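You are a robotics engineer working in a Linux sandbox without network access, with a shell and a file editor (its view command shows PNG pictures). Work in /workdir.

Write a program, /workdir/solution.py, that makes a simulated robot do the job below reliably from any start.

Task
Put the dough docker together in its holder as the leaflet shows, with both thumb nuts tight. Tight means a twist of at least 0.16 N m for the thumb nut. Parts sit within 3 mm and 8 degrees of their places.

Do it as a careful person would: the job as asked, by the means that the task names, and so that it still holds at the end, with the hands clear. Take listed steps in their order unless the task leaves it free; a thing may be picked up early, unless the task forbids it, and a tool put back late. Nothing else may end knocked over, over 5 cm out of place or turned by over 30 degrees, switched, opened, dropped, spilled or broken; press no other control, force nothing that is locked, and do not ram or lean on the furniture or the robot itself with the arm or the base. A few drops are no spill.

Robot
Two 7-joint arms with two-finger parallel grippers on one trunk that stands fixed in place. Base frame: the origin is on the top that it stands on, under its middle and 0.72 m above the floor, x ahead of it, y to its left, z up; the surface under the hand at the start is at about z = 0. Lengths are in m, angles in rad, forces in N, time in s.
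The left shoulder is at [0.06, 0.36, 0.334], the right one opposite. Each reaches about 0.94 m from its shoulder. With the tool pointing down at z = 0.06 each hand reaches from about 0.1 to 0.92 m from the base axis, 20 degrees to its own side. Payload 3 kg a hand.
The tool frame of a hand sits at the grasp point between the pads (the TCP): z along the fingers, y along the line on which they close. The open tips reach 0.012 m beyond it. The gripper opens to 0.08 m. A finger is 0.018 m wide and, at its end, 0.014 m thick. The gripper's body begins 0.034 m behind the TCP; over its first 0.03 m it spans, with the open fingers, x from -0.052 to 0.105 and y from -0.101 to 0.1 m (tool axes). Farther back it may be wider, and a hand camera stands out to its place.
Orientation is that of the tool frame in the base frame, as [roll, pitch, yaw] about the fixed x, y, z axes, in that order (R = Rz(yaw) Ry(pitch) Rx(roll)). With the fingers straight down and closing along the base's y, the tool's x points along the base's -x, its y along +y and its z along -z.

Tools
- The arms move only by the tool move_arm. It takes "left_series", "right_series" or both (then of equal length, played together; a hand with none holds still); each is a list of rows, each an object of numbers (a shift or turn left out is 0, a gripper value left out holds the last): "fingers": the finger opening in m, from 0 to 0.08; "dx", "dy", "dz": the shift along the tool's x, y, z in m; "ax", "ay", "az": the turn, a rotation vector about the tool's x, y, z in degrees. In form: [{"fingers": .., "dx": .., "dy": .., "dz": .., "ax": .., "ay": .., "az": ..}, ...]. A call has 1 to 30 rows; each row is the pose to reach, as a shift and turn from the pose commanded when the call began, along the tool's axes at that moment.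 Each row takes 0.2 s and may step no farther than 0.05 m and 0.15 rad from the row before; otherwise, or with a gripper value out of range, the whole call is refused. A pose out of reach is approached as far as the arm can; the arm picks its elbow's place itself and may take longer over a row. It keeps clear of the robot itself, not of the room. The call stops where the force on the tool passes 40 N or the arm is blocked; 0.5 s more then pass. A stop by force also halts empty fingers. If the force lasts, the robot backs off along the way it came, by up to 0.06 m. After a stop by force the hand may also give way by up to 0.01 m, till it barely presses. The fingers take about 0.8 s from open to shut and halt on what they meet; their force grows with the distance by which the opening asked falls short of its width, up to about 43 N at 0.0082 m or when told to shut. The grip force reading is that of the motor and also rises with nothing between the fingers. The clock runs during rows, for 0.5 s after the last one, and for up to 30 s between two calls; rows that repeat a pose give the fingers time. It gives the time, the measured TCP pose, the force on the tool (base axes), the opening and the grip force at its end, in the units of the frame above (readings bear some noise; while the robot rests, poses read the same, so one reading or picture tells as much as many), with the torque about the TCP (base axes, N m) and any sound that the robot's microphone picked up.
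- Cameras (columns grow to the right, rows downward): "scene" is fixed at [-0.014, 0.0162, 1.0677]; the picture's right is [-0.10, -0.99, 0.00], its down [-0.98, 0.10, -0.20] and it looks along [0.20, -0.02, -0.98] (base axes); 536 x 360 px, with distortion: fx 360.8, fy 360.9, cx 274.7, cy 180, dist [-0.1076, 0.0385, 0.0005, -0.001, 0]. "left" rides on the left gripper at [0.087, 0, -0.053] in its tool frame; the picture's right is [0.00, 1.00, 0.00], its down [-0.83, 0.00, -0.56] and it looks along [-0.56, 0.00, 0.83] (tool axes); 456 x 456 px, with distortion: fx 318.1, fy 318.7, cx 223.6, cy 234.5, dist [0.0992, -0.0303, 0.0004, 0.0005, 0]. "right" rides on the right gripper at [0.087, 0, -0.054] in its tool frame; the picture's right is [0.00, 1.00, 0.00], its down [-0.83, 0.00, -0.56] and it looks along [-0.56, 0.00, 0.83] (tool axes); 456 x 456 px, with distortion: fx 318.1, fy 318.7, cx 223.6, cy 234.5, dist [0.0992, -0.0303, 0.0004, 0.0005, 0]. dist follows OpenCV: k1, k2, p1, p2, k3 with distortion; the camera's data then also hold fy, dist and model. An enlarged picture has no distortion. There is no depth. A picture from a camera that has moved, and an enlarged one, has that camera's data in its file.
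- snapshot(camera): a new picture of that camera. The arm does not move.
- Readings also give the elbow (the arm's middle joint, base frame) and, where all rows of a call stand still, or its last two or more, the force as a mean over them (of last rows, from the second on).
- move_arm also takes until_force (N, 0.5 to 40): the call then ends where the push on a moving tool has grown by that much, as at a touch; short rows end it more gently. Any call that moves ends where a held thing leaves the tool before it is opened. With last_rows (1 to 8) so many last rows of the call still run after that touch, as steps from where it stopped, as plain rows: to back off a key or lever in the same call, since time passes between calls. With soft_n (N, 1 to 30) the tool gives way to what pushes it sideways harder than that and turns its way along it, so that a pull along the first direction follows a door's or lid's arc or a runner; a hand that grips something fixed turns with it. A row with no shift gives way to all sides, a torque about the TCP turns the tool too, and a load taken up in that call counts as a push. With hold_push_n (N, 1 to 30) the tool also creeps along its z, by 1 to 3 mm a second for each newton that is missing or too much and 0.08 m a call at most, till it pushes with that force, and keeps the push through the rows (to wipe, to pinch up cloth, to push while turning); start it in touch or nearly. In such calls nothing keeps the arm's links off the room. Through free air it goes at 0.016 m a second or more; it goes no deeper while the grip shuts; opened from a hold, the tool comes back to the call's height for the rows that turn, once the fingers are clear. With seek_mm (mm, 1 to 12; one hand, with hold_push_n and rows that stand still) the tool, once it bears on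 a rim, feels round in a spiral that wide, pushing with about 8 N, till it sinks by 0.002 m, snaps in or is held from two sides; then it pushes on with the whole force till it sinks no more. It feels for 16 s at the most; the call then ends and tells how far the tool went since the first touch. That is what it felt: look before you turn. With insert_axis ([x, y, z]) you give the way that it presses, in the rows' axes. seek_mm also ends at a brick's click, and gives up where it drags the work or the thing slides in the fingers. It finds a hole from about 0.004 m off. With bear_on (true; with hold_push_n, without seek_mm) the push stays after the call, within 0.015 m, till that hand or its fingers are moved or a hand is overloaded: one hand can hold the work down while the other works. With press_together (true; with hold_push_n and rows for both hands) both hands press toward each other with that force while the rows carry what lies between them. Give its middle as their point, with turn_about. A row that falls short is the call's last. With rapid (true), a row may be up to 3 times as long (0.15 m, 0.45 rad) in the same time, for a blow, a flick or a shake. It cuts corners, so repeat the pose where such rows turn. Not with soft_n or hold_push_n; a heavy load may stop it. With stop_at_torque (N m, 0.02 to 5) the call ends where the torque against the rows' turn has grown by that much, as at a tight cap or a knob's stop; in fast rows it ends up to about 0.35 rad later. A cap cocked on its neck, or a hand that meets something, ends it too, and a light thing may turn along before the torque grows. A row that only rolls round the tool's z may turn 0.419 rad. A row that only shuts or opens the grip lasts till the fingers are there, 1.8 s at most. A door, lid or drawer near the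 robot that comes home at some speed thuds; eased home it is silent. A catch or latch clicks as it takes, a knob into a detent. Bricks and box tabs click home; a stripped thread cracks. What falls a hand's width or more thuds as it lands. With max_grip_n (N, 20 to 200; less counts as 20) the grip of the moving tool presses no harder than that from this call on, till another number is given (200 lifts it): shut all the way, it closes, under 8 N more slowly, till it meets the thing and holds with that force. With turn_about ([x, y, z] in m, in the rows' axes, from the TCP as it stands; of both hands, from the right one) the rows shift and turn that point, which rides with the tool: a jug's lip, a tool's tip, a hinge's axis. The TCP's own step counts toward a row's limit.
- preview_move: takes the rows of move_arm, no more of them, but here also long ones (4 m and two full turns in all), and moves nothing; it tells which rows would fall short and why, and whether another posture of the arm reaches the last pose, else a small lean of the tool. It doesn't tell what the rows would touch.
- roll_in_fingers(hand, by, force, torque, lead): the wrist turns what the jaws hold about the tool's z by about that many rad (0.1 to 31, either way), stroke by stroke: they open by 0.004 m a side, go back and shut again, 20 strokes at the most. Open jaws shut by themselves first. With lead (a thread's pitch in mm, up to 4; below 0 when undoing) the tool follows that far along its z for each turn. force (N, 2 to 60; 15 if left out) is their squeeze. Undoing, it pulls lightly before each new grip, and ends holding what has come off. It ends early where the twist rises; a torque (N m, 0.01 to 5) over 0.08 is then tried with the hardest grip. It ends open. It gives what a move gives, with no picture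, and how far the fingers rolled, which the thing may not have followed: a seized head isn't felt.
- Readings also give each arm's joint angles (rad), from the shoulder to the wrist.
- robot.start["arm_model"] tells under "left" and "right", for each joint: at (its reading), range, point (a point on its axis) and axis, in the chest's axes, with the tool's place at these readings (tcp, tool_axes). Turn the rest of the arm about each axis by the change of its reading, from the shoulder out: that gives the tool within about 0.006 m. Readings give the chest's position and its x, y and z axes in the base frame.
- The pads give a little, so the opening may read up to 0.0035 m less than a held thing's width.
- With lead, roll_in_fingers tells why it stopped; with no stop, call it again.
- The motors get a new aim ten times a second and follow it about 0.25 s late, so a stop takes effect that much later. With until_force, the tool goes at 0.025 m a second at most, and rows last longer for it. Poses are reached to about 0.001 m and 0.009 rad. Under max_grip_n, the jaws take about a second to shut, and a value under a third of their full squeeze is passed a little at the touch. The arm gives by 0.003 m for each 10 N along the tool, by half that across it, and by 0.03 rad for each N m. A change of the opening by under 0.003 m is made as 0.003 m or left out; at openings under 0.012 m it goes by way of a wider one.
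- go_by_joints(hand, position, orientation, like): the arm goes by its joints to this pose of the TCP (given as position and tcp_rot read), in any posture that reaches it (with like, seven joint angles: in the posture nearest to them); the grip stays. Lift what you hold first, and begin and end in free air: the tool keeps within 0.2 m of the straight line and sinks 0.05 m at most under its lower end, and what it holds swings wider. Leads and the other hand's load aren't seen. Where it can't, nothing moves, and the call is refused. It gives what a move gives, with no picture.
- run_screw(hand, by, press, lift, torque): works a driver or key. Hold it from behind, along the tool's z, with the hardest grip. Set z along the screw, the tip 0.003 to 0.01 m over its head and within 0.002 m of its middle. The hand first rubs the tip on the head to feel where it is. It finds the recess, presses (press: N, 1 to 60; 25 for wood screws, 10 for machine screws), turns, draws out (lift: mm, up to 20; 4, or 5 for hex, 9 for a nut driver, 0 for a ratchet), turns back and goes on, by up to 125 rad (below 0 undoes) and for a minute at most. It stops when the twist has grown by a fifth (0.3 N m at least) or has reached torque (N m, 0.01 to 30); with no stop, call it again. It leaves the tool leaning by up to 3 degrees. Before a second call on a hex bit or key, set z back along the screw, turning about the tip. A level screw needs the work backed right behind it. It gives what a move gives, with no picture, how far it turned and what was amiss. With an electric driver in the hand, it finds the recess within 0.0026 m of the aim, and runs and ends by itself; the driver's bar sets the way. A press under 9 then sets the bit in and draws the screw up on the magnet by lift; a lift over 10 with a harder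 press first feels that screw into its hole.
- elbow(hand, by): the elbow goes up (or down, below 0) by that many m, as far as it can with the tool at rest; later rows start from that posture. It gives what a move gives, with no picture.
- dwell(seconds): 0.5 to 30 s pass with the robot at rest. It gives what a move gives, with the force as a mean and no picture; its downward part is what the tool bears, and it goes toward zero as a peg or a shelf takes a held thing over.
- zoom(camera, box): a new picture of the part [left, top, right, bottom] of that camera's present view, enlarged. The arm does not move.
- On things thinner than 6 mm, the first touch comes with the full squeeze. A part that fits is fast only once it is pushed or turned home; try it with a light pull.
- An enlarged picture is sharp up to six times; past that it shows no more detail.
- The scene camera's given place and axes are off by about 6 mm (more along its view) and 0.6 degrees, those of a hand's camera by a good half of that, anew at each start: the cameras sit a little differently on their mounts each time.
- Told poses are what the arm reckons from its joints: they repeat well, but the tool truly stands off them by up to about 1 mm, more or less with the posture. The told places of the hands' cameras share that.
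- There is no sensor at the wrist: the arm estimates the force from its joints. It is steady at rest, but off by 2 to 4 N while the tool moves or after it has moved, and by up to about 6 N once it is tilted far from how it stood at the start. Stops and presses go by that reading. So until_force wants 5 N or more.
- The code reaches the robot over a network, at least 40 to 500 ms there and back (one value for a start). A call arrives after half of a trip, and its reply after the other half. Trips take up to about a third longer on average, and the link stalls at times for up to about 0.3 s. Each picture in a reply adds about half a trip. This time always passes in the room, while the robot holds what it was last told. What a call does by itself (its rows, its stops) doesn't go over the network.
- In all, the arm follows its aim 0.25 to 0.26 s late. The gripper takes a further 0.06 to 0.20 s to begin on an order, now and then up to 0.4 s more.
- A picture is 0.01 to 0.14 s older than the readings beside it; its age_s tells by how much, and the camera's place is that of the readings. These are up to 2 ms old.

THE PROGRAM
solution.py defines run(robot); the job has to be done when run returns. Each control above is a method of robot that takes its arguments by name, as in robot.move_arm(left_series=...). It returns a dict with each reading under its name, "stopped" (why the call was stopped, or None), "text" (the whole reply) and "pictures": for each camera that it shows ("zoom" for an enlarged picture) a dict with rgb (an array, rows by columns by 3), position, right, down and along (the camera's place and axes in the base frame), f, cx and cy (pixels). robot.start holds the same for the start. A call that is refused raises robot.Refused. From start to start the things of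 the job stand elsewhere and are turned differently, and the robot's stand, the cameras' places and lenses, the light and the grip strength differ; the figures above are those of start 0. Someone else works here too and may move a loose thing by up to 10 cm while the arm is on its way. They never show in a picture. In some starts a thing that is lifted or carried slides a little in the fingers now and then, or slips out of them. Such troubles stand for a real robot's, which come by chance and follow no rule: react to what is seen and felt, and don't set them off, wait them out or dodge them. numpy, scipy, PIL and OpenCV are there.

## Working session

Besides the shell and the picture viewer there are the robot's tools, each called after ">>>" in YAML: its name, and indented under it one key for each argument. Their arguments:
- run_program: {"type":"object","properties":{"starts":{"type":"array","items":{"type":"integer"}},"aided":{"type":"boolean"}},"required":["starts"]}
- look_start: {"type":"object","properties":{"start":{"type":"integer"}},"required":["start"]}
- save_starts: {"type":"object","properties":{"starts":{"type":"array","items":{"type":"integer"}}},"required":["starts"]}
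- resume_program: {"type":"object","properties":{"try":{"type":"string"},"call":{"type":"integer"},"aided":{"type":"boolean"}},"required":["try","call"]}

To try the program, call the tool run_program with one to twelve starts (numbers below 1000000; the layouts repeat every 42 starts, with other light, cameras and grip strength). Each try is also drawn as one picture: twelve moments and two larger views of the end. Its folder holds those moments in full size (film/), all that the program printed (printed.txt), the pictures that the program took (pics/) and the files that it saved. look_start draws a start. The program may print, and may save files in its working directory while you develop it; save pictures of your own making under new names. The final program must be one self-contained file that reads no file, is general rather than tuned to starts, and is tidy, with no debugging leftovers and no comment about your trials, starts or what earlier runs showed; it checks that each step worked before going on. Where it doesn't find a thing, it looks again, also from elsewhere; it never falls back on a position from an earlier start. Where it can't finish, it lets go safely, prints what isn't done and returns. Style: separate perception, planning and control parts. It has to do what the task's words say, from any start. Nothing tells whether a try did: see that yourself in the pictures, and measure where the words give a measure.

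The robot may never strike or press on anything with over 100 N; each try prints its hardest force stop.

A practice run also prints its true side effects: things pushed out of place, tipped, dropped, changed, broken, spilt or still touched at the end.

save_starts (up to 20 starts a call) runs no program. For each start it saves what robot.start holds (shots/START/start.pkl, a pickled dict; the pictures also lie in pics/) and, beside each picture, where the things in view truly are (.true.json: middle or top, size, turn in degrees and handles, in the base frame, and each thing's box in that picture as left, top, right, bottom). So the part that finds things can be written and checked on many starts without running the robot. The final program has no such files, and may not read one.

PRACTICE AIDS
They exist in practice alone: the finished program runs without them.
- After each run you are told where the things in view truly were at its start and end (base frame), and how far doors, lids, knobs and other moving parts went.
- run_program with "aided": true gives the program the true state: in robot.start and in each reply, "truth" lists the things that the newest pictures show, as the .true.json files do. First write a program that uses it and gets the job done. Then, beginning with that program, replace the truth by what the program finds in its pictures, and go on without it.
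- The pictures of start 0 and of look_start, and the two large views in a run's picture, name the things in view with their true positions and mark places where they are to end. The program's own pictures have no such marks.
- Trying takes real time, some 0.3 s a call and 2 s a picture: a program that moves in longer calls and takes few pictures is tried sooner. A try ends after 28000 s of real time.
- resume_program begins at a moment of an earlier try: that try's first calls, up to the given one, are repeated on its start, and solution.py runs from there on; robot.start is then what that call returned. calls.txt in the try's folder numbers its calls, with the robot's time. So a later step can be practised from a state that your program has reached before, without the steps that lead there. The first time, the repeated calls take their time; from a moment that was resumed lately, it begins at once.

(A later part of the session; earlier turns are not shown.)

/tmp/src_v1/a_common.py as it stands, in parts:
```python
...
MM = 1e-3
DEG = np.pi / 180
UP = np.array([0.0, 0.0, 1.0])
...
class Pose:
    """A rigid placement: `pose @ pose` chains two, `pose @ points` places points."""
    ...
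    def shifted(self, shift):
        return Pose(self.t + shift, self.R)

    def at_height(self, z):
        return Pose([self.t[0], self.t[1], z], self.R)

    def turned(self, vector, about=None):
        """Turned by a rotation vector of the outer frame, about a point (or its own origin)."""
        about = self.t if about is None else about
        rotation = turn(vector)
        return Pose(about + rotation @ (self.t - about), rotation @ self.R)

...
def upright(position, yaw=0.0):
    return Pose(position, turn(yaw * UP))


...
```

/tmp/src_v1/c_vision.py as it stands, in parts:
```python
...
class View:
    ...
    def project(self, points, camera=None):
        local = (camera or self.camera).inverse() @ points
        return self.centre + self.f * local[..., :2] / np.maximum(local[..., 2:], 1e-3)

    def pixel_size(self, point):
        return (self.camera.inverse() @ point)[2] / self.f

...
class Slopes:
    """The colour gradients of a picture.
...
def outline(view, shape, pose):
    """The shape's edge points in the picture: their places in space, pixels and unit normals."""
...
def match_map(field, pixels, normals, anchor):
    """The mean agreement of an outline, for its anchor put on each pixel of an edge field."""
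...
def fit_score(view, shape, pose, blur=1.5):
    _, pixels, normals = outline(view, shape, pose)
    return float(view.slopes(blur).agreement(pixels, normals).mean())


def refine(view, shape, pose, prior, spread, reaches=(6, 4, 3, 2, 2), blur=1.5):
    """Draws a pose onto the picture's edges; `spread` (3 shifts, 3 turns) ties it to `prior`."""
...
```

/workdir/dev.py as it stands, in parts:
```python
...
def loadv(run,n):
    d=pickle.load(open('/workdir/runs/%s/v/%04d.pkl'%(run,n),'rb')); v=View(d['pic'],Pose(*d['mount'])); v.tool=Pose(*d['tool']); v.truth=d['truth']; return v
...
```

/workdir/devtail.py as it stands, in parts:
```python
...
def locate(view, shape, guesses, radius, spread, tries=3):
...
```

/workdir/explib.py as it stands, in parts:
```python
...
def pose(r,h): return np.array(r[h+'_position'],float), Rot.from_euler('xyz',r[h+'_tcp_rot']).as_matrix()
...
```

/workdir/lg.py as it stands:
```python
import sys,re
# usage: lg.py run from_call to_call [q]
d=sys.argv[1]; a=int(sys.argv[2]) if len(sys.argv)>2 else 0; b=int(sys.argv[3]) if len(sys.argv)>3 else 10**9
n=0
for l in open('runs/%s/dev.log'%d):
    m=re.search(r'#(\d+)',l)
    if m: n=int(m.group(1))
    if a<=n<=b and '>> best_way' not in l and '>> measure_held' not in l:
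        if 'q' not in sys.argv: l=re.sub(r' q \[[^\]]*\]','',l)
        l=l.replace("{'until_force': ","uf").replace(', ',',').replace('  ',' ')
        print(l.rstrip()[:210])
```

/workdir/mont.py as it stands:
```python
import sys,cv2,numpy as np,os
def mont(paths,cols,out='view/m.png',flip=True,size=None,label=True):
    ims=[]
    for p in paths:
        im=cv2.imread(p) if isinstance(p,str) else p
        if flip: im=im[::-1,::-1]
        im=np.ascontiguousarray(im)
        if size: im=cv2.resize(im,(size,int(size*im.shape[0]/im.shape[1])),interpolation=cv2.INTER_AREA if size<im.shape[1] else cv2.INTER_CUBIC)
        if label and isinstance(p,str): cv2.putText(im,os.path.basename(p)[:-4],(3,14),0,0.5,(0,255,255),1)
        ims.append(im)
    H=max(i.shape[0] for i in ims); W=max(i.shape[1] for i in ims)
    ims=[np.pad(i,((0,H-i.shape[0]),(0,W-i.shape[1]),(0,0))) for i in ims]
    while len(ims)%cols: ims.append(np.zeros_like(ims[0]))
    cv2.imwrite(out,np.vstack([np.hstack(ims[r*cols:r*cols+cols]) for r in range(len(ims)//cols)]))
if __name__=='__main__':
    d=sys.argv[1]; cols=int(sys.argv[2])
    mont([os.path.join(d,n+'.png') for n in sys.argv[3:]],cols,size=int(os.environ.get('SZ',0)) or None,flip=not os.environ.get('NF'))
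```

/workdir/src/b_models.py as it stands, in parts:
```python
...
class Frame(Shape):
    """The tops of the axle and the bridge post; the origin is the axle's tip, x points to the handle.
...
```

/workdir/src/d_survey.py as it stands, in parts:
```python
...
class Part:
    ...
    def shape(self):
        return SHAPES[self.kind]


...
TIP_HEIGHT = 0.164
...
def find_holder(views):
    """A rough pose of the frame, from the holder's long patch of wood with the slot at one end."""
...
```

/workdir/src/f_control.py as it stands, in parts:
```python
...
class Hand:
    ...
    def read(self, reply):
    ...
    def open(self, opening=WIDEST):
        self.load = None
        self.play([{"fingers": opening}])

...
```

```bash
cd /workdir && sed -n 395,460p runs/021_start16/dev.log | sed 's/ q \[[^]]*\]//' | cut -c1-170; python3 -c "
from mont import mont
import glob
mont(['runs/021_start16/v/%04d.jpg'%n for n in (348,349,353,355,357)]+[sorted(glob.glob('runs/021_start16/v/03[012]*.jpg'))[-1]],3,flip=False)
"
```

```text
 632.0 << measure_held [-0.   3.6  9.4] [ 0.234  0.004 -0.972]
 635.1 #281 move l [234.2, -77.7, 190.8] h-15.8 t13.6 w56.3 F [0.9, 0.1, 0.4] Mz 0.21   
 635.1 >> measure_held []
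 635.1 #282 fit wheel 0.79 [233.4, -73.1, 181.4] y-1.0 l0.2 d [0.3, 0.5, -0.3]
 635.1 << measure_held [-0.3  4.2  9.6] [ 0.235  0.003 -0.972]
 636.1 #283 move l [234.5, -78.7, 181.6] h-16.3 t13.4 w56.3 F [-0.3, 0.9, 1.1] Mz 0.25   
 636.1 >> lower []
 637.7 #284 move l [233.3, -79.1, 159.8] h-15.8 t13.6 w56.3 F [1.0, 1.3, 0.6] Mz 0.18 {'until_force': 8}  
 638.5 #285 move l [233.5, -77.9, 159.6] h-15.8 t13.6 w56.3 F [1.6, 0.9, -0.5] Mz 0.19   
 639.4 #286 move l [234.2, -78.5, 160.5] h-15.9 t13.5 w56.3 F [1.3, 1.1, -0.2] Mz 0.04   
 640.2 #287 move l [233.9, -78.3, 159.5] h-15.9 t13.5 w56.3 F [0.9, 0.6, 0.0] Mz 0.03   
 641.4 #288 move l [233.7, -78.5, 157.8] h-15.9 t13.9 w56.3 F [0.4, 0.8, 0.7] Mz 0.15 {'until_force': 8} stopped in row 3 (left hand): the force on the tool changed by as
 642.1 #289 move l [233.6, -78.1, 159.0] h-15.9 t13.9 w56.3 F [0.0, 0.6, -0.4] Mz 0.19   
 643.0 #290 move l [234.9, -78.3, 160.6] h-15.9 t13.4 w56.3 F [1.2, 1.2, -0.3] Mz 0.26   
 644.0 #291 move l [235.0, -78.5, 158.2] h-15.9 t13.4 w56.3 F [0.6, 0.0, 0.3] Mz 0.18 {'until_force': 8} stopped in row 2 (left hand): the force on the tool changed by as
 644.8 #292 move l [235.0, -78.8, 160.4] h-15.9 t13.4 w56.3 F [0.0, -0.3, -0.2] Mz 0.17   
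 645.6 #293 move l [232.9, -77.5, 160.2] h-15.9 t13.4 w56.3 F [0.6, 0.3, -0.3] Mz 0.18   
 647.2 #294 move l [232.7, -77.4, 135.0] h-15.9 t13.9 w56.3 F [0.3, 0.0, -0.8] Mz 0.14 {'until_force': 8}  
 647.2 << lower True trim [-0.8  0.6  0. ]
 648.2 #295 move l [232.7, -77.4, 134.9] h-15.9 t14.0 w69.3 F [0.1, 0.5, -0.8] Mz 0.14   
 649.6 #296 move l [232.2, -77.5, 208.0] h-15.8 t13.8 w80.1 F [0.1, 0.7, 0.0] Mz -0.07   
 649.6 #297 fit wheel 0.55 [233.3, -75.4, 72.2] y-5.4 l0.0 d [-0.1, -1.3, -0.3]
 649.6 #297 fit wheel 0.55 [233.5, -75.4, 71.5] y-5.4 l0.2 d [0.1, -1.4, 0.5]
 649.6 #297 fit wheel 0.55 [233.7, -75.5, 70.6] y-5.4 l0.4 d [0.4, -1.4, 1.1]
 649.6 << put_on 
 649.6 >> stagger []
 649.6 #298 fit wheel 0.57 [233.3, -75.3, 72.1] y-5.4 l0.2 d [-0.0, -1.3, -0.5]
 649.6 #298 fit wheel 0.57 [233.5, -75.3, 71.6] y-5.4 l0.0 d [0.1, -1.3, 0.6]
 649.6 #298 fit wheel 0.57 [233.7, -75.4, 70.8] y-5.4 l0.3 d [0.3, -1.4, 1.3]
 652.8 #299 move l [232.4, -77.6, 280.3] h-15.8 t13.8 w80.1 F [0.4, 1.0, -0.6] Mz 0.04   
 654.7 #300 go_b l [225.9, -21.8, 279.7] h-31.1 t-11.9 w80.1 F [-1.1, -0.9, 0.7] Mz 0.07   
 658.7 #301 move l [225.9, -21.4, 280.8] h-31.1 t-11.9 w0.0 F [-1.2, 1.2, 0.1] Mz -0.08   
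 662.9 #302 move l [226.1, -20.8, 84.7] h-31.2 t-12.1 w0.0 F [-0.8, 0.7, 0.7] Mz 0.03   
 664.0 #303 move l [225.7, -21.8, 72.5] h-31.2 t-12.1 w0.0 F [0.5, 0.0, 1.4] Mz 0.01 {'until_force': 8}  
 665.4 #304 move l [225.7, -34.5, 72.4] h-31.2 t-12.1 w0.0 F [0.2, 1.0, 0.1] Mz 0.03 {'until_force': 6}  
 666.6 #305 move l [222.1, -22.3, 73.4] h-30.9 t-11.8 w0.0 F [-0.4, -0.5, 0.0] Mz 0.02   
 668.0 #306 move l [222.5, -21.7, 208.6] h-30.8 t-12.0 w0.0 F [0.7, 0.3, -0.7] Mz -0.06   
 669.6 #307 move l [222.6, -21.9, 208.3] h-30.9 t-11.8 w79.4 F [-0.3, 0.3, 0.0] Mz 0.0   
 669.6 #308 fit wheel 0.37 [233.5, -76.0, 72.9] y-1.0 l1.1 d [0.1, -1.9, 0.4]
 669.6 #308 fit wheel 0.56 [234.0, -76.5, 72.5] y-5.5 l0.2 d [0.6, -2.5, 0.0]
 669.6 #308 fit wheel 0.41 [234.0, -76.4, 72.5] y-13.4 l0.1 d [0.7, -2.4, -0.0]
 672.4 #309 move l [222.8, -21.8, 280.1] h-30.8 t-11.9 w79.4 F [-0.8, 0.1, -0.3] Mz -0.15   
 674.0 #310 go_b l [200.1, -34.4, 279.8] h-0.9 t-11.8 w79.4 F [0.9, 1.3, 0.0] Mz 0.03   
 678.0 #311 move l [200.0, -34.3, 280.1] h-1.0 t-11.8 w0.0 F [-0.1, 1.2, 0.0] Mz 0.08   
 682.1 #312 move l [200.5, -33.5, 85.0] h-1.1 t-12.1 w0.0 F [-1.0, 0.7, 0.7] Mz 0.09   
 683.3 #313 move l [200.3, -33.3, 73.2] h-1.1 t-12.1 w0.0 F [-0.2, 0.8, 1.0] Mz -0.03 {'until_force': 8}  
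 684.7 #314 move l [207.2, -45.9, 72.4] h-1.1 t-12.1 w0.0 F [-0.4, 1.0, 0.6] Mz 0.1 {'until_force': 6}  
 685.9 #315 move l [197.1, -35.5, 73.4] h-1.1 t-12.1 w0.0 F [0.3, 0.5, -0.2] Mz -0.09   
 687.4 #316 move l [198.0, -35.2, 207.4] h-1.2 t-11.8 w0.0 F [-0.4, -0.3, -0.9] Mz -0.08   
 689.0 #317 move l [197.9, -35.3, 207.3] h-1.2 t-11.8 w80.1 F [-0.3, -0.4, -0.9] Mz -0.08   
 689.0 #318 fit wheel 0.41 [233.4, -76.2, 71.2] y-1.8 l0.5 d [0.0, -2.2, 0.2]
 689.0 #318 fit wheel 0.62 [233.1, -76.0, 71.7] y-5.5 l0.5 d [-0.3, -1.9, 0.7]
 689.0 #318 fit wheel 0.60 [232.5, -75.8, 72.5] y-5.5 l0.3 d [-0.8, -1.7, 0.0]
 691.8 #319 move l [198.1, -35.3, 280.2] h-1.2 t-11.8 w80.1 F [0.3, 0.7, -0.5] Mz -0.05   
 693.4 #320 go_b l [224.7, -22.0, 280.6] h-31.1 t-11.9 w80.1 F [-1.0, 0.3, -0.6] Mz -0.11   
 697.4 #321 move l [224.8, -22.0, 280.2] h-31.1 t-11.9 w0.0 F [-1.1, 0.4, -0.4] Mz -0.11   
 701.5 #322 move l [225.7, -22.7, 84.9] h-31.1 t-11.8 w0.0 F [0.1, 0.6, 0.1] Mz -0.05   
 702.7 #323 move l [225.2, -22.2, 72.9] h-31.1 t-12.4 w0.0 F [-0.5, 1.6, 0.6] Mz -0.14 {'until_force': 8}  
 704.1 #324 move l [225.4, -35.4, 72.7] h-31.1 t-11.8 w0.0 F [-1.1, 1.0, 0.2] Mz 0.05 {'until_force': 6}  
 705.3 #325 move l [221.7, -22.4, 73.1] h-31.1 t-12.3 w0.0 F [0.4, -0.7, -0.2] Mz -0.1   
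 706.7 #326 move l [221.9, -22.3, 207.9] h-31.2 t-12.0 w0.0 F [-0.4, 0.7, -0.6] Mz -0.21   
 708.5 #327 move l [222.0, -22.5, 207.7] h-31.2 t-12.0 w80.1 F [-0.5, 0.6, -0.3] Mz -0.19   
 708.5 #328 fit wheel 0.36 [233.5, -76.2, 72.9] y-0.7 l1.2 d [0.1, -2.2, 0.4]
 708.5 #328 fit wheel 0.38 [233.6, -76.2, 72.8] y-13.3 l1.3 d [0.2, -2.1, 0.3]
 708.5 #328 fit wheel 0.56 [234.1, -76.6, 72.4] y-5.5 l0.2 d [0.7, -2.6, -0.1]
 708.5 << stagger 
```

View /workdir/view/m.png

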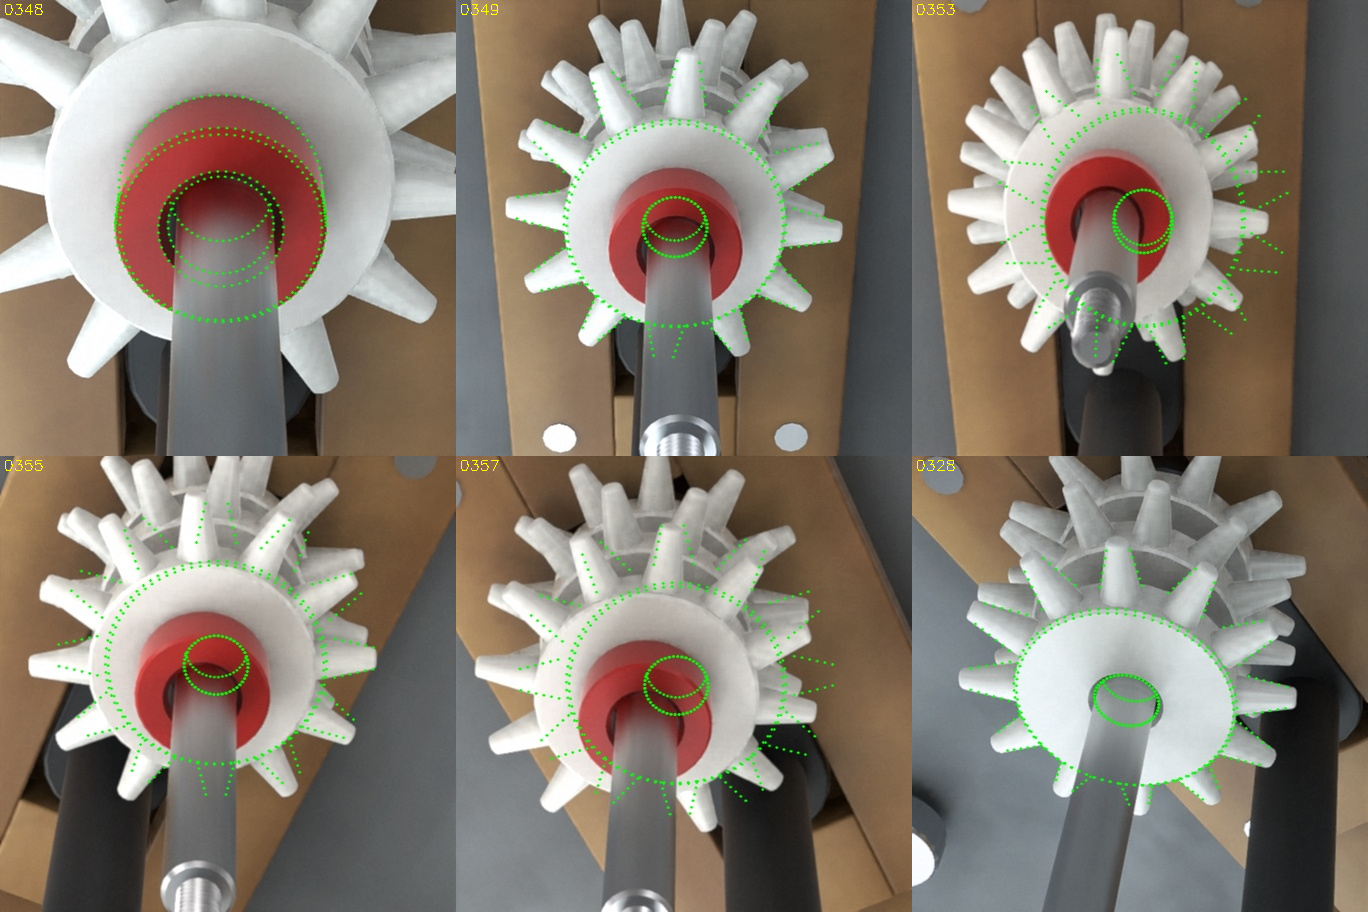

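```bash
cd /workdir && grep -h "<< calibrate_camera" runs/021_start*/dev.log | cut -c1-200; grep -n "fit Frame\|calibrate" runs/021_start16/dev.log | head -24 | cut -c1-200; python3 lg.py 021_start16 40 90 | cut -c1-150
```

```text
  58.1 << calibrate_camera left [ 0.99 -2.29 -3.23] [ 0.09 -0.26 -0.02] frame [280.2, 71.0, 163.2] y0.2 l0.7
  82.4 << calibrate_camera right [-3.25  3.66 -4.69] [ 0.18  0.02 -0.21] frame [279.8, 71.1, 163.8] y-0.1 l0.8
  74.0 << calibrate_camera left [-0.76  0.33 -6.05] [ 0.29  0.05 -0.05] frame [280.1, -30.2, 163.8] y0.3 l0.8
 103.7 << calibrate_camera right [ 1.98 -2.02  1.32] [ 0.47 -0.51  0.25] frame [279.6, -29.8, 163.8] y-0.1 l0.7
  59.9 << calibrate_camera left [1.53 1.48 0.31] [ 0.09  0.02 -0.05] frame [233.5, -84.4, 157.9] y10.2 l0.7
  84.4 << calibrate_camera right [ 1.27 -1.58 -0.46] [0.06 0.55 0.24] frame [230.1, -79.7, 163.1] y-0.1 l0.5
  57.4 << calibrate_camera left [ 3.24 -1.68  4.7 ] [ 0.12 -0.03 -0.22] frame [230.7, 19.8, 163.9] y0.1 l0.4
  81.5 << calibrate_camera right [-1.72  2.95 -1.98] [0.16 0.37 0.08] frame [231.2, 19.8, 163.0] y-0.3 l0.8
  55.7 << calibrate_camera left [-0.96  0.03  2.63] [ 0.01  0.07 -0.21] frame [230.8, 19.8, 162.9] y0.3 l0.5
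  81.0 << calibrate_camera right [ 2.07 -0.18  0.51] [0.03 0.12 0.36] frame [231.3, 19.4, 164.5] y-0.0 l1.0
  53.9 << calibrate_camera left [-0.39 -1.93 -2.92] [-0.26  0.23 -0.22] frame [279.8, -29.6, 162.9] y0.4 l0.2
  77.2 << calibrate_camera right [1.91 1.01 3.94] [ 0.2  -0.12 -0.05] frame [279.5, -30.5, 163.6] y-0.0 l0.4
  59.1 << calibrate_camera left [ 3.11 -0.71  5.68] [-0.23 -0.01  0.1 ] frame [280.8, -30.2, 163.8] y0.0 l0.3
  85.4 << calibrate_camera right [ 3.37 -3.28 -5.84] [-0.25 -0.41  0.21] frame [280.1, -29.6, 163.8] y-0.3 l0.6
  67.5 << calibrate_camera left [-1.66 -3.57 -3.67] [-0.18  0.13 -0.7 ] frame [279.5, 70.1, 163.2] y0.3 l0.1
  94.8 << calibrate_camera right [-3.59 -2.45 -0.66] [-0.33 -0.54 -0.27] frame [279.8, 70.5, 164.1] y-0.1 l0.2
  54.5 << calibrate_camera left [ 1.14 -1.31 -1.12] [ 0.27  0.24 -0.38] frame [280.4, 70.2, 163.2] y0.1 l0.4
  78.3 << calibrate_camera right [-2.82  2.71  2.1 ] [-0.03  0.12  0.09] frame [280.5, 70.1, 164.6] y0.3 l0.9
24:  45.5 >> calibrate_camera []
27:  49.3 #43 fit Frame 0.58 [232.1, -85.8, 158.2] y9.6 l0.7 d [4.1, 2.2, -5.8]
29:  51.0 #45 fit Frame 0.50 [232.5, -86.1, 157.3] y10.3 l0.2 d [0.4, -0.3, -0.9]
31:  53.2 #47 fit Frame 0.44 [232.6, -85.0, 158.4] y10.2 l0.5 d [0.5, 0.9, 0.2]
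33:  55.4 #49 fit Frame 0.40 [234.0, -89.0, 156.7] y9.0 l0.7 d [1.9, -3.2, -1.5]
35:  57.7 #51 fit Frame 0.43 [234.0, -88.2, 158.4] y10.7 l0.2 d [1.9, -2.4, 0.3]
37:  59.9 #53 fit Frame 0.59 [232.6, -86.4, 158.0] y10.5 l1.1 d [0.6, -0.6, -0.1]
38:  59.9 << calibrate_camera left [1.53 1.48 0.31] [ 0.09  0.02 -0.05] frame [233.5, -84.4, 157.9] y10.2 l0.7
41:  67.8 >> calibrate_camera []
44:  74.1 #58 fit Frame 0.75 [232.4, -82.5, 163.1] y-0.0 l1.0 d [-1.1, 1.9, 5.1]
46:  75.7 #60 fit Frame 0.66 [232.0, -83.9, 163.1] y-0.0 l0.8 d [-0.4, -1.4, 0.0]
48:  77.8 #62 fit Frame 0.70 [233.2, -80.5, 162.5] y0.3 l0.4 d [0.8, 2.0, -0.6]
50:  80.0 #64 fit Frame 0.69 [232.6, -77.8, 163.4] y-0.4 l0.7 d [0.2, 4.8, 0.4]
52:  82.2 #66 fit Frame 0.65 [232.7, -80.8, 163.8] y-0.2 l0.8 d [0.4, 1.8, 0.7]
54:  84.4 #68 fit Frame 0.79 [230.8, -82.5, 164.2] y-0.2 l0.6 d [-1.6, 0.0, 1.1]
55:  84.4 << calibrate_camera right [ 1.27 -1.58 -0.46] [0.06 0.55 0.24] frame [230.1, -79.7, 163.1] y-0.1 l0.5
117: 189.1 #102 fit Frame 0.65 [233.1, -75.3, 158.0] y0.3 l0.3 d [3.0, 4.5, 0.0]
151: 219.0 #123 fit Frame 0.78 [234.2, -75.0, 158.1] y-0.7 l0.4 d [1.0, 0.3, 0.1]
204: 264.6 #157 fit Frame 0.76 [233.2, -74.1, 158.0] y-1.2 l0.5 d [-1.0, 1.0, 0.1]
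261: 361.7 #195 fit Frame 0.59 [231.8, -73.8, 158.0] y-1.0 l0.3 d [-1.4, 0.2, 0.0]
300: 398.4 #217 fit Frame 0.65 [232.1, -73.8, 158.0] y-1.0 l0.2 d [0.3, -0.0, 0.0]
392: 632.0 #279 fit Frame 0.61 [233.4, -74.0, 158.0] y-1.1 l0.3 d [1.3, -0.2, 0.1]
472: 728.0 #338 fit Frame 0.73 [233.5, -74.5, 158.0] y-1.0 l0.2 d [0.1, -0.5, 0.1]
 48.5 #41 go_b l [260.6,-87.2,280.1] h0.1 t10.2 w80.1 F [1.7,0.3,0.4] Mz -0.06
 49.3 #42 move l [259.8,-85.5,250.5] h0.1 t9.8 w80.1 F [1.1,0.6,-0.1] Mz -0.11
 49.3 #43 fit Frame 0.58 [232.1,-85.8,158.2] y9.6 l0.7 d [4.1,2.2,-5.8]
 51.0 #44 move l [247.2,-81.6,368.5] h-0.3 t19.7 w80.1 F [1.6,0.0,0.9] Mz -0.01
 51.0 #45 fit Frame 0.50 [232.5,-86.1,157.3] y10.3 l0.2 d [0.4,-0.3,-0.9]
 53.2 #46 move l [283.2,-107.9,217.2] h-45.0 t30.2 w80.1 F [1.1,0.8,0.3] Mz 0.11
 53.2 #47 fit Frame 0.44 [232.6,-85.0,158.4] y10.2 l0.5 d [0.5,0.9,0.2]
 55.4 #48 move l [258.1,-94.9,211.6] h-90.1 t0.1 w80.1 F [1.5,0.2,0.5] Mz -0.08
 55.4 #49 fit Frame 0.40 [234.0,-89.0,156.7] y9.0 l0.7 d [1.9,-3.2,-1.5]
 57.7 #50 move l [264.1,-86.7,212.0] h-39.6 t-4.6 w80.1 F [-0.9,-0.2,0.1] Mz 0.01
 57.7 #51 fit Frame 0.43 [234.0,-88.2,158.4] y10.7 l0.2 d [1.9,-2.4,0.3]
 59.9 #52 move l [271.1,-77.7,211.5] h14.9 t-0.1 w80.1 F [0.5,-0.3,0.4] Mz -0.01
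 59.9 #53 fit Frame 0.59 [232.6,-86.4,158.0] y10.5 l1.1 d [0.6,-0.6,-0.1]
 59.9 << calibrate_camera left [1.53 1.48 0.31] [ 0.09 0.02 -0.05] frame [233.5,-84.4,157.9] y10.2 l0.7
 61.3 #54 move l [270.8,-77.2,279.8] h14.7 t-0.2 w80.1 F [1.0,-0.1,-0.9] Mz -0.12
 67.8 #55 go_b l [-179.7,775.3,480.0] h120.1 t0.1 w80.1 F [1.4,0.2,-0.2] Mz -0.16
 67.8 >> calibrate_camera []
 73.3 #56 go_b r [265.9,-79.9,279.5] h0.2 t10.0 w80.1 F [0.7,-1.4,-2.5] Mz -0.11
 74.1 #57 move r [265.2,-80.0,244.7] h-0.2 t10.1 w80.1 F [0.2,0.7,-1.7] Mz -0.07
 74.1 #58 fit Frame 0.75 [232.4,-82.5,163.1] y-0.0 l1.0 d [-1.1,1.9,5.1]
 75.7 #59 move r [247.7,-82.8,372.9] h-0.0 t19.6 w80.1 F [0.3,0.5,-2.5] Mz -0.06
 75.7 #60 fit Frame 0.66 [232.0,-83.9,163.1] y-0.0 l0.8 d [-0.4,-1.4,0.0]
 77.8 #61 move r [283.4,-57.0,220.7] h45.2 t30.6 w80.1 F [-1.1,-1.5,-1.9] Mz 0.07
 77.8 #62 fit Frame 0.70 [233.2,-80.5,162.5] y0.3 l0.4 d [0.8,2.0,-0.6]
 80.0 #63 move r [259.4,-68.6,216.9] h90.2 t-0.4 w80.1 F [-1.1,-0.1,-2.4] Mz -0.06
 80.0 #64 fit Frame 0.69 [232.6,-77.8,163.4] y-0.4 l0.7 d [0.2,4.8,0.4]
 82.2 #65 move r [265.9,-76.6,216.3] h39.5 t-5.1 w80.1 F [-1.6,-0.3,-1.7] Mz -0.22
 82.2 #66 fit Frame 0.65 [232.7,-80.8,163.8] y-0.2 l0.8 d [0.4,1.8,0.7]
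 84.4 #67 move r [271.4,-86.8,215.8] h-15.0 t0.1 w80.1 F [0.0,0.5,-1.7] Mz -0.07
 84.4 #68 fit Frame 0.79 [230.8,-82.5,164.2] y-0.2 l0.6 d [-1.6,0.0,1.1]
 84.4 << calibrate_camera right [ 1.27 -1.58 -0.46] [0.06 0.55 0.24] frame [230.1,-79.7,163.1] y-0.1 l0.5
 84.4 << survey
  spacer 1.05 [191.0,-330.8,10.0] y-0.0 l0.0
  spacer 1.05 [457.8,-4.0,10.0] y0.1 l0.0
  spacer 1.05 [167.5,-164.4,10.0] y-0.0 l0.0
  spacer 1.05 [161.1,1.7,10.0] y0.0 l0.0
  spacer 1.04 [267.5,-265.4,10.0] y0.1 l0.0
  wheel 1.02 [85.2,171.2,9.0] y8.2 l0.0
  plate 1.03 [399.5,-305.9,9.0] y94.6 l0.0
  collar 1.00 [339.2,-224.3,9.0] y0.0 l0.0
  collar 0.67 [314.3,-131.1,9.0] y-0.0 l0.0
  nut 0.96 [270.6,-200.0,16.0] y-0.2 l0.0
  wheel 0.99 [278.0,39.8,9.0] y18.6 l0.0
  wheel 0.97 [82.9,-60.1,9.0] y24.9 l0.0
  wheel 0.94 [205.2,162.5,9.0] y-2.8 l0.0
  wheel 0.93 [171.3,72.0,9.0] y12.2 l0.0
  nut 0.92 [77.0,-180.3,16.0] y0.0 l0.0
  wheel 0.91 [575.5,56.0,9.0] y0.3 l0.0
  nut 0.43 [58.1,285.9,16.0] y-0.0 l0.0
  spacer 0.39 [493.9,395.5,10.0] y0.1 l0.0
 84.4 >> put_on ['collar',0,0.0]
 84.4 >> search ['collar']
 109.4 #69 move r [271.2,-86.7,280.8] h-14.7 t0.0 w80.1 F [-1.7,-0.8,-1.7] Mz -0.08
 111.0 #70 go_b r [268.4,-40.7,359.7] h-0.0 t29.7 w80.1 F [-0.5,-0.5,-3.3] Mz -0.09
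 111.9 #72 move r [313.7,-40.0,359.1] h-0.1 t30.4 w80.1 F [-1.8,-0.6,-2.5] Mz -0.05
 113.0 #74 move r [266.9,4.8,358.8] h0.3 t29.8 w80.1 F [-0.1,-0.6,-2.6] Mz -0.01
 113.0 news [] gone []
 113.0 << search
 113.0 << best_way collar [311.8,-140.6,9.0] y0.0 l0.0 -> left [311.8,-147.0,16.2] h90.0 t-25.0 o37 w25 cost 1.44 None
 127.5 #76 go_b r [-179.9,-775.9,479.6] h-120.2 t0.3 w80.1 F [-0.9,0.8,-2.3] Mz -0.04
 133.6 #77 go_b l [312.2,-172.0,279.8] h89.8 t-25.1 w80.1 F [0.6,-0.2,-0.7] Mz 0.01
 138.9 #79 move l [311.7,-161.4,45.9] h90.2 t-24.9 w36.7 F [0.6,-0.8,2.2] Mz 0.04
 138.9 #80 fit collar 0.87 [309.3,-138.0,6.8] y2.6 l0.1 d [-2.5,2.5,-2.2]
 141.2 #81 move l [309.6,-145.0,16.6] h90.2 t-24.9 w36.7 F [0.2,0.4,0.7] Mz 0.08 uf8}
 142.8 #82 move l [309.5,-145.1,16.7] h90.2 t-24.9 w22.4 F [0.3,0.6,0.7] Mz 0.09
 142.8 >> put_down []
 148.0 #83 move l [309.3,-170.1,280.9] h90.2 t-25.0 w22.4 F [0.6,0.0,-1.3] Mz 0.07
 150.6 #84 go_b l [425.8,126.5,280.0] h-119.9 t-24.8 w22.4 F [0.7,0.1,-1.3] Mz -0.08
 155.4 #85 move l [418.1,115.0,40.0] h-120.1 t-25.0 w22.4 F [-0.6,-0.3,-0.3] Mz 0.0
 157.0 #86 move l [412.2,104.7,18.1] h-120.1 t-25.2 w22.4 F [1.0,0.8,-0.4] Mz -0.08 uf6}
 158.0 #87 move l [412.3,104.8,18.1] h-120.1 t-25.2 w37.4 F [1.0,0.8,-0.2] Mz -0.08
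 160.0 #88 move l [424.5,125.6,279.6] h-119.9 t-24.9 w37.4 F [0.4,0.2,-1.4] Mz 0.01
 160.0 << put_down
 160.0 << best_way collar [338.0,-224.7,9.0] y-0.0 l0.0 -> left [338.0,-224.7,13.5] h15.0 t0.0 o37 w25 cost 0.24 None
 162.8 #89 move l [424.8,125.3,279.7] h-120.1 t-25.1 w79.8 F [0.2,0.4,-1.0] Mz 0.02
 168.2 #90 go_b l [338.7,-224.5,279.5] h15.1 t0.1 w79.8 F [0.3,2.6,0.6] Mz -0.04
 168.2 news [] gone []
 168.2 << best_way collar [339.7,-219.7,9.0] y0.1 l0.0 -> left [339.7,-219.7,13.5] h45.0 t0.0 o37 w25 cost 0.30 None
```

```bash
cd /workdir && python3 -c "
from mont import mont
mont(['runs/021_start16/v/%04d.jpg'%n for n in (43,45,47,49,51,53)],3,flip=False)
"; cat > t17.py <<'EOF'
from dev import *
import re
for run in sorted(glob.glob('runs/02[1]_start*')+glob.glob('runs/019_start*')+glob.glob('runs/018_start*')):
    run=run[5:]
    ns=sorted(int(f[-8:-4]) for f in glob.glob('runs/%s/v/*.pkl'%run))[:18]
    views=[loadv(run,n) for n in ns]
    h=find_holder(views)
    log=open('runs/%s/dev.log'%run).read()
    f=re.findall(r'calibrate_camera (\w+) .* frame (\[.*?\]) y(\S+)',log)
    sc=re.findall(r'fit Frame (\S+)',log)[:12]
    print(run,np.round(h.pose.t*1e3),round(h.pose.yaw/DEG),round(h.score,2),f[-1][1:],' '.join(sc))
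EOF
python3 t17.py
```

```text
018_start0 [228.  16. 164.] 0 0.73 ('[230.1, 20.3, 163.2]', '-0.3') 0.76 0.71 0.65 0.76 0.78 0.84 0.77 0.72 0.67 0.73 0.65 0.80
018_start1 [280.  72. 164.] 0 0.74 ('[279.9, 70.9, 164.6]', '-0.3') 0.84 0.74 0.68 0.75 0.77 0.84 0.82 0.71 0.66 0.74 0.69 0.84
018_start2 [280.  68. 164.] 0 0.75 ('[280.8, 69.0, 163.8]', '-0.2') 0.74 0.71 0.76 0.76 0.74 0.82 0.77 0.71 0.70 0.73 0.65 0.78
018_start3 [228.  16. 164.] 0 0.73 ('[231.2, 19.5, 163.9]', '0.1') 0.84 0.75 0.71 0.76 0.82 0.87 0.83 0.72 0.69 0.74 0.65 0.84
019_start1 [280.  72. 164.] 0 0.74 ('[280.0, 71.0, 164.5]', '-0.3') 0.83 0.72 0.70 0.77 0.76 0.86 0.81 0.72 0.69 0.72 0.70 0.85Traceback (most recent call last):
  File "/workdir/t17.py", line 7, in <module>
    h=find_holder(views)
  File "/workdir/src/d_survey.py", line 173, in find_holder
    _, score, _, (column, row) = cv2.minMaxLoc(cv2.filter2D(wood, -1, pattern, borderType=cv2.BORDER_CONSTANT))
                                               ~~~~~~~~~~~~^^^^^^^^^^^^^^^^^^^^^^^^^^^^^^^^^^^^^^^^^^^^^^^^^^^
cv2.error: OpenCV(4.12.0) :-1: error: (-5:Bad argument) in function 'filter2D'
> Overload resolution failed:
>  - src is not a numpy array, neither a scalar
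>  - Expected Ptr<cv::UMat> for argument 'src'
```

View /workdir/view/m.png

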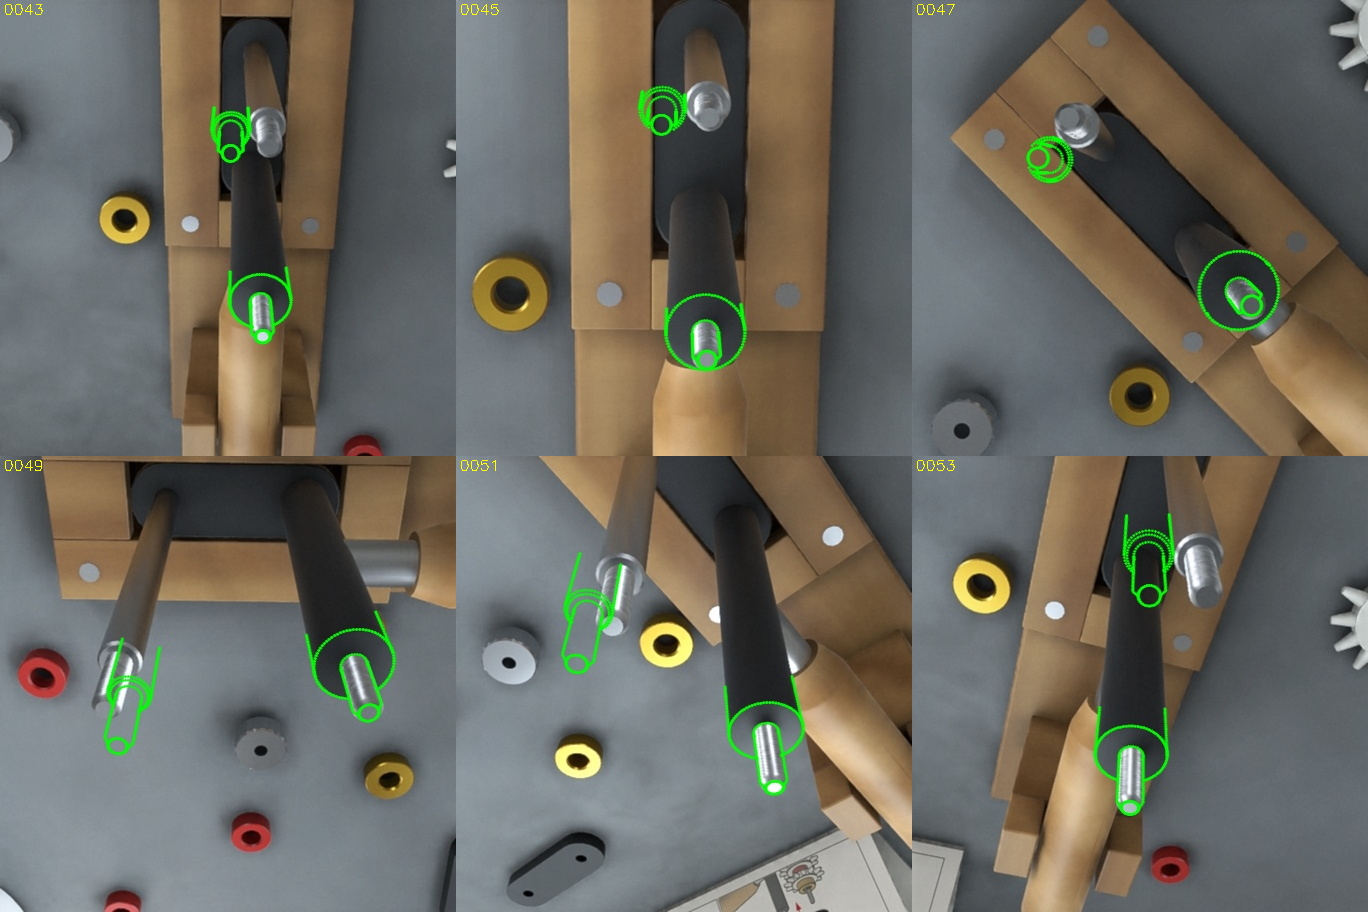

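```bash
cd /workdir && cat > t17.py <<'EOF'
from dev import *
import re,time
def studs(view,shape,pose): return [fit_score(view,st,pose@Pose(at*MM)) for st,at in shape.studs]
for run in sorted(glob.glob('runs/02[1]_start*')+glob.glob('runs/018_start*')):
    run=run[5:]
    log=open('runs/%s/dev.log'%run).read()
    F=re.findall(r'#(\d+) fit Frame (\S+) \[(.*?)\] y(\S+)',log)[:12]
    out=[]
    for i,(n,sc,t,y) in enumerate(F):
        v=loadv(run,int(n)); P=upright(np.array(t.split(','),float)*MM,float(y)*DEG)
        f=refine(v,Frame(),P,P,(0.01, 0.01, 0.004, 0.02, 0.02, 0.1))
        out.append('%.2f/%.2f'%tuple(studs(v,Frame(),f.pose)))
        if i in (0,6):
            t0=time.time(); G=Pose(P.t+(0.004,-0.006,0)).at_height(TIP_HEIGHT); mid=G@np.array([0.026,0,0])
            gs=[G.turned(yaw*DEG*UP,mid).shifted(dz*MM*UP) for dz in (0,-4,4,-8,8) for yaw in range(-9,10,3)]
            f=locate(v,Frame(),gs,0.025,(0.01, 0.01, 0.004, 0.02, 0.02, 0.1),tries=5)
            out.append('[%.2f y%.1f z%.0f %.1fs]'%(f.score,f.pose.yaw/DEG,f.pose.t[2]*1e3,time.time()-t0))
    print(run,' '.join(out))
EOF
python3 t17.py
```

```text
018_start0 0.65/0.86 [0.77 y0.1 z160 0.9s] 0.56/0.83 0.55/0.76 0.66/0.83 0.70/0.85 0.80/0.86 0.65/0.86 [0.77 y-0.4 z160 0.8s] 0.57/0.84 0.66/0.70 0.70/0.76 0.58/0.70 0.70/0.89
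018_start1 0.79/0.87 [0.84 y0.3 z162 0.9s] 0.64/0.81 0.63/0.71 0.68/0.81 0.71/0.82 0.80/0.88 0.75/0.87 [0.82 y-0.3 z158 0.8s] 0.63/0.76 0.59/0.73 0.73/0.76 0.63/0.75 0.80/0.88
018_start2 0.78/0.79 [0.78 y0.1 z156 0.9s] 0.62/0.76 0.69/0.82 0.74/0.79 0.65/0.80 0.84/0.80 0.75/0.78 [0.77 y-0.3 z165 0.9s] 0.63/0.75 0.55/0.82 0.72/0.74 0.52/0.75 0.77/0.78
018_start3 0.81/0.87 [0.85 y0.0 z166 0.9s] 0.69/0.78 0.56/0.82 0.66/0.85 0.77/0.87 0.84/0.89 0.76/0.88 [0.83 y0.2 z166 0.8s] 0.61/0.78 0.50/0.84 0.77/0.72 0.55/0.73 0.79/0.89
021_start1 0.78/0.87 [0.84 y0.3 z162 0.8s] 0.64/0.79 0.64/0.76 0.69/0.85 0.69/0.82 0.81/0.88 0.77/0.86 [0.82 y-0.3 z158 0.8s] 0.62/0.79 0.50/0.76 0.67/0.77 0.70/0.75 0.80/0.87
021_start11 0.73/0.84 [0.80 y0.3 z159 0.9s] 0.61/0.72 0.57/0.79 0.59/0.76 0.69/0.75 0.81/0.84 0.78/0.87 [0.83 y0.3 z167 0.9s] 0.60/0.74 0.60/0.82 0.74/0.70 0.71/0.75 0.78/0.86
021_start16 0.28/0.84 [0.58 y9.8 z156 0.9s] 0.20/0.75 0.08/0.76 0.09/0.65 0.06/0.73 0.30/0.81 0.70/0.82 [0.76 y-0.1 z164 0.9s] 0.57/0.72 0.62/0.75 0.68/0.70 0.51/0.78 0.75/0.83
021_start21 0.62/0.80 [0.72 y-0.1 z170 0.9s] 0.59/0.65 0.55/0.72 0.57/0.72 0.60/0.74 0.70/0.79 0.64/0.78 [0.72 y-0.3 z160 0.9s] 0.56/0.68 0.50/0.74 0.65/0.63 0.63/0.61 0.70/0.84
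021_start3 0.80/0.86 [0.83 y0.0 z166 0.9s] 0.68/0.78 0.59/0.83 0.66/0.86 0.77/0.88 0.85/0.89 0.76/0.86 [0.82 y0.3 z166 0.9s] 0.63/0.74 0.48/0.83 0.71/0.72 0.58/0.71 0.81/0.87
021_start34 0.65/0.82 [0.75 y0.1 z162 0.9s] 0.57/0.82 0.62/0.77 0.71/0.75 0.70/0.79 0.74/0.82 0.68/0.83 [0.76 y0.1 z167 0.9s] 0.59/0.79 0.63/0.74 0.59/0.69 0.60/0.70 0.74/0.81
021_start4 0.80/0.86 [0.83 y0.0 z170 0.9s] 0.65/0.74 0.53/0.79 0.63/0.69 0.74/0.68 0.84/0.87 0.80/0.85 [0.83 y0.0 z160 0.9s] 0.67/0.76 0.55/0.79 0.79/0.79 0.70/0.64 0.79/0.83
021_start5 0.74/0.83 [0.79 y-0.4 z162 0.9s] 0.57/0.82 0.58/0.70 0.72/0.77 0.65/0.75 0.81/0.82 0.69/0.84 [0.78 y-0.0 z165 0.9s] 0.60/0.81 0.61/0.70 0.27/0.70 0.59/0.75 0.77/0.79
021_start6 0.76/0.85 [0.81 y-0.2 z164 0.9s] 0.69/0.74 0.61/0.74 0.68/0.80 0.65/0.80 0.77/0.86 0.69/0.84 [0.77 y0.3 z166 0.9s] 0.56/0.73 0.49/0.73 0.63/0.68 0.65/0.72 0.79/0.82
```

```bash
cd /workdir && cat > t18.py <<'EOF'
from dev import *
def studs(view,shape,pose): return np.round([fit_score(view,st,pose@Pose(at*MM)) for st,at in shape.studs],2)
v=loadv('021_start16',43)
for z in (152,155,158,161,164):
    G=upright(np.array([231.4,-77,z])*MM)
    f=locate(v,Frame(),[G],0.01,(0.01, 0.01, 0.004, 0.02, 0.02, 0.1),tries=1)
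    print(z,round(f.score,2),np.round(f.pose.t*1e3,1),round(f.pose.yaw/DEG,1),studs(v,Frame(),f.pose))
    shape=Frame(); view=v
    pixel = view.pixel_size(G.t); shrink = int(np.clip(round(0.25 * MM / pixel), 1, 3))
    field = Slopes(cv2.resize(view.image, None, fx=1 / shrink, fy=1 / shrink, interpolation=cv2.INTER_AREA), 1.0).field
    r=[]
    for yaw in range(-9,13,3):
        g=G.turned(yaw*DEG*UP,G@np.array([0.026,0,0]))
        _, pixels, normals = outline(view, shape, g); anchor = view.project(g.t)
        r.append(round(float(match_map(field, pixels / shrink, normals, anchor / shrink).max()),2))
    print(r,shrink,pixel)
EOF
python3 t18.py
```

```text
152 0.76 [231.1 -76.3 158. ] -1.0 [0.66 0.84]
[0.5, 0.48, 0.57, 0.6, 0.47, 0.51, 0.52, 0.44] 1 0.00024564374328139263
155 0.77 [230.9 -76.3 158.4] -1.0 [0.68 0.84]
[0.51, 0.52, 0.59, 0.66, 0.48, 0.52, 0.54, 0.44] 1 0.00024173026131420034
158 0.77 [230.8 -76.3 158.8] -1.0 [0.69 0.84]
[0.52, 0.53, 0.6, 0.69, 0.5, 0.52, 0.55, 0.44] 1 0.00023781677934700806
161 0.78 [230.6 -76.3 159.2] -0.9 [0.7  0.84]
[0.51, 0.51, 0.62, 0.72, 0.49, 0.53, 0.54, 0.43] 1 0.0002339032973798158
164 0.78 [230.5 -76.3 159.5] -0.9 [0.71 0.84]
[0.48, 0.49, 0.6, 0.7, 0.45, 0.52, 0.53, 0.41] 1 0.00022998981541262354
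```

```bash
cd /workdir && cat hook_exp.py | head -30; for s in 6 3; do echo == $s; awk '/>> tighten/{f=1} f' runs/021_start$s/dev.log | grep -v "fit nut" | sed 's/ q \[[^]]*\]//; s/ F \[[^]]*\]//' | grep "twist\|T \[\|tighten" | cut -c1-170; done
```

```text
_DROP = [5868, 4975]
def _tr(names=None):
    return [(t["name"].split()[-1], np.round(np.array(t["centre"]) * 1e3, 1).tolist(), round(t["yaw"], 1)) for t in (_TRUTH[0] or []) if "centre" in t and t["name"].split()[-1] in names]
_tw1 = Hand.let_go_twist
def _tw(self, o):
    r = _tw1(self, o); self.look_wide()
    dlog("T", [int(y) % 30 for z, y in sorted((c[2], y) for n, c, y in _tr(("wheel",)))], _tr(("nut",))); return r
Hand.let_go_twist = _tw
_run1 = run
def _drops(robot):
    b = Bench(robot); b.survey(); F = Fetcher(b); rng = np.random.default_rng(1); F.searched = set(SHAPES)
    for k in ["spacer", "nut", "collar", "spacer", "nut", "wheel", "plate"] * 7:
        F.searched = set(SHAPES)
        if _T[0] > 1100: break
        if not any(p.kind == k for p in b.parts): continue
        try: hand, held = F.fetch(k); hand.rise(rng.uniform(0.08, 0.28))
        except Slipped as e: dlog("REAL", e); hand = b.hands[b.active]
        except GaveUp as e: dlog("GAVEUP", e); continue
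        at = hand.pose.t.copy(); hand.open(); hand.rise(TRAVEL_HEIGHT); robot.dwell(seconds=1.5); b.glance(hand)
        seen = [t for t in _TRUTH[0] if t["name"].endswith(k)]
        robot.snapshot(camera="scene"); seen += [t for t in _TRUTH[0] if t["name"].endswith(k)]
        dlog("DROP", robot.calls, k, np.round(at * 1e3).tolist(), "|", repr(sorted({(*t["centre"], t.get("tilt")) for t in seen})))
def run(robot):
    if round(robot.start["left_position"][0] * 1e4) not in _DROP: return _run1(robot)
    try: _drops(_Spy(robot))
    except Exception: dlog(_tb.format_exc())
== 6
 677.2 >> tighten []
 784.7 twist 0.54
 784.7 T [1, 15, 2, 17, 1, 15] [('nut', [183.0, -68.0, 8.0], 33.0), ('nut', [333.0, 70.0, 161.0], 47.0)]
 791.0 twist 0.17
 791.0 T [1, 15, 2, 17, 1, 15] [('nut', [183.0, -68.0, 8.0], 33.0), ('nut', [333.0, 70.0, 161.0], 47.0)]
 813.4 twist 0.22
 813.4 T [3, 17, 4, 19, 2, 17] [('nut', [183.0, -68.0, 8.0], 33.0), ('nut', [333.0, 70.0, 161.0], 46.0)]
 849.9 twist 0.16
 849.9 T [5, 20, 7, 22, 5, 20] [('nut', [183.0, -68.0, 8.0], 33.0), ('nut', [333.0, 70.0, 161.0], 44.0)]
 862.5 twist 0.34
 862.5 T [6, 21, 7, 23, 6, 21] [('nut', [183.0, -68.0, 8.0], 33.0), ('nut', [333.0, 70.0, 161.0], 43.0)]
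 862.5 << tighten 0.34 seat 169.6
 901.1 >> tighten []
 984.3 twist 0.02
 984.3 T [7, 21, 8, 23, 7, 21] [('nut', [279.0, 69.0, 161.0], 35.0), ('nut', [331.0, 69.0, 161.0], 44.0)]
 992.7 twist 0.24
 992.7 T [7, 21, 8, 23, 7, 22] [('nut', [280.0, 70.0, 161.0], 14.0), ('nut', [332.0, 70.0, 161.0], 44.0)]
 997.1 twist 0.20
 997.1 T [7, 21, 8, 23, 7, 21] [('nut', [280.0, 70.0, 161.0], 5.0), ('nut', [332.0, 70.0, 161.0], 44.0)]
1003.2 twist 0.33
1003.2 T [6, 21, 7, 23, 6, 21] [('nut', [280.0, 71.0, 161.0], 4.0), ('nut', [332.0, 70.0, 161.0], 43.0)]
1003.2 << tighten 0.24 seat 169.2
== 3
 802.7 >> tighten []
 889.9 twist 0.12
 889.9 T [0, 15, 1, 16, 29, 15] [('nut', [282.0, 19.0, 161.0], 6.0), ('nut', [381.0, -209.0, 8.0], 69.0)]
 897.3 twist 0.10
 897.3 T [0, 15, 0, 16, 29, 15] [('nut', [283.0, 20.0, 161.0], -2.0), ('nut', [381.0, -209.0, 8.0], 69.0)]
 902.1 twist 0.34
 902.1 T [0, 15, 0, 16, 29, 14] [('nut', [283.0, 20.0, 161.0], -10.0), ('nut', [381.0, -209.0, 8.0], 69.0)]
 907.8 twist 0.34
 907.8 T [0, 15, 0, 16, 29, 14] [('nut', [283.0, 20.0, 161.0], -13.0), ('nut', [381.0, -209.0, 8.0], 69.0)]
 907.8 << tighten 0.34 seat 168.1
 949.2 >> tighten []
1038.2 twist 0.33
1038.2 T [0, 15, 1, 16, 0, 15] [('nut', [281.0, 20.0, 161.0], -13.0), ('nut', [229.0, 20.0, 161.0], 56.0)]
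1045.9 twist 0.23
1045.9 T [0, 15, 1, 16, 0, 15] [('nut', [281.0, 20.0, 161.0], -13.0), ('nut', [229.0, 20.0, 161.0], 56.0)]
1045.9 << tighten 0.23 seat 168.9
```

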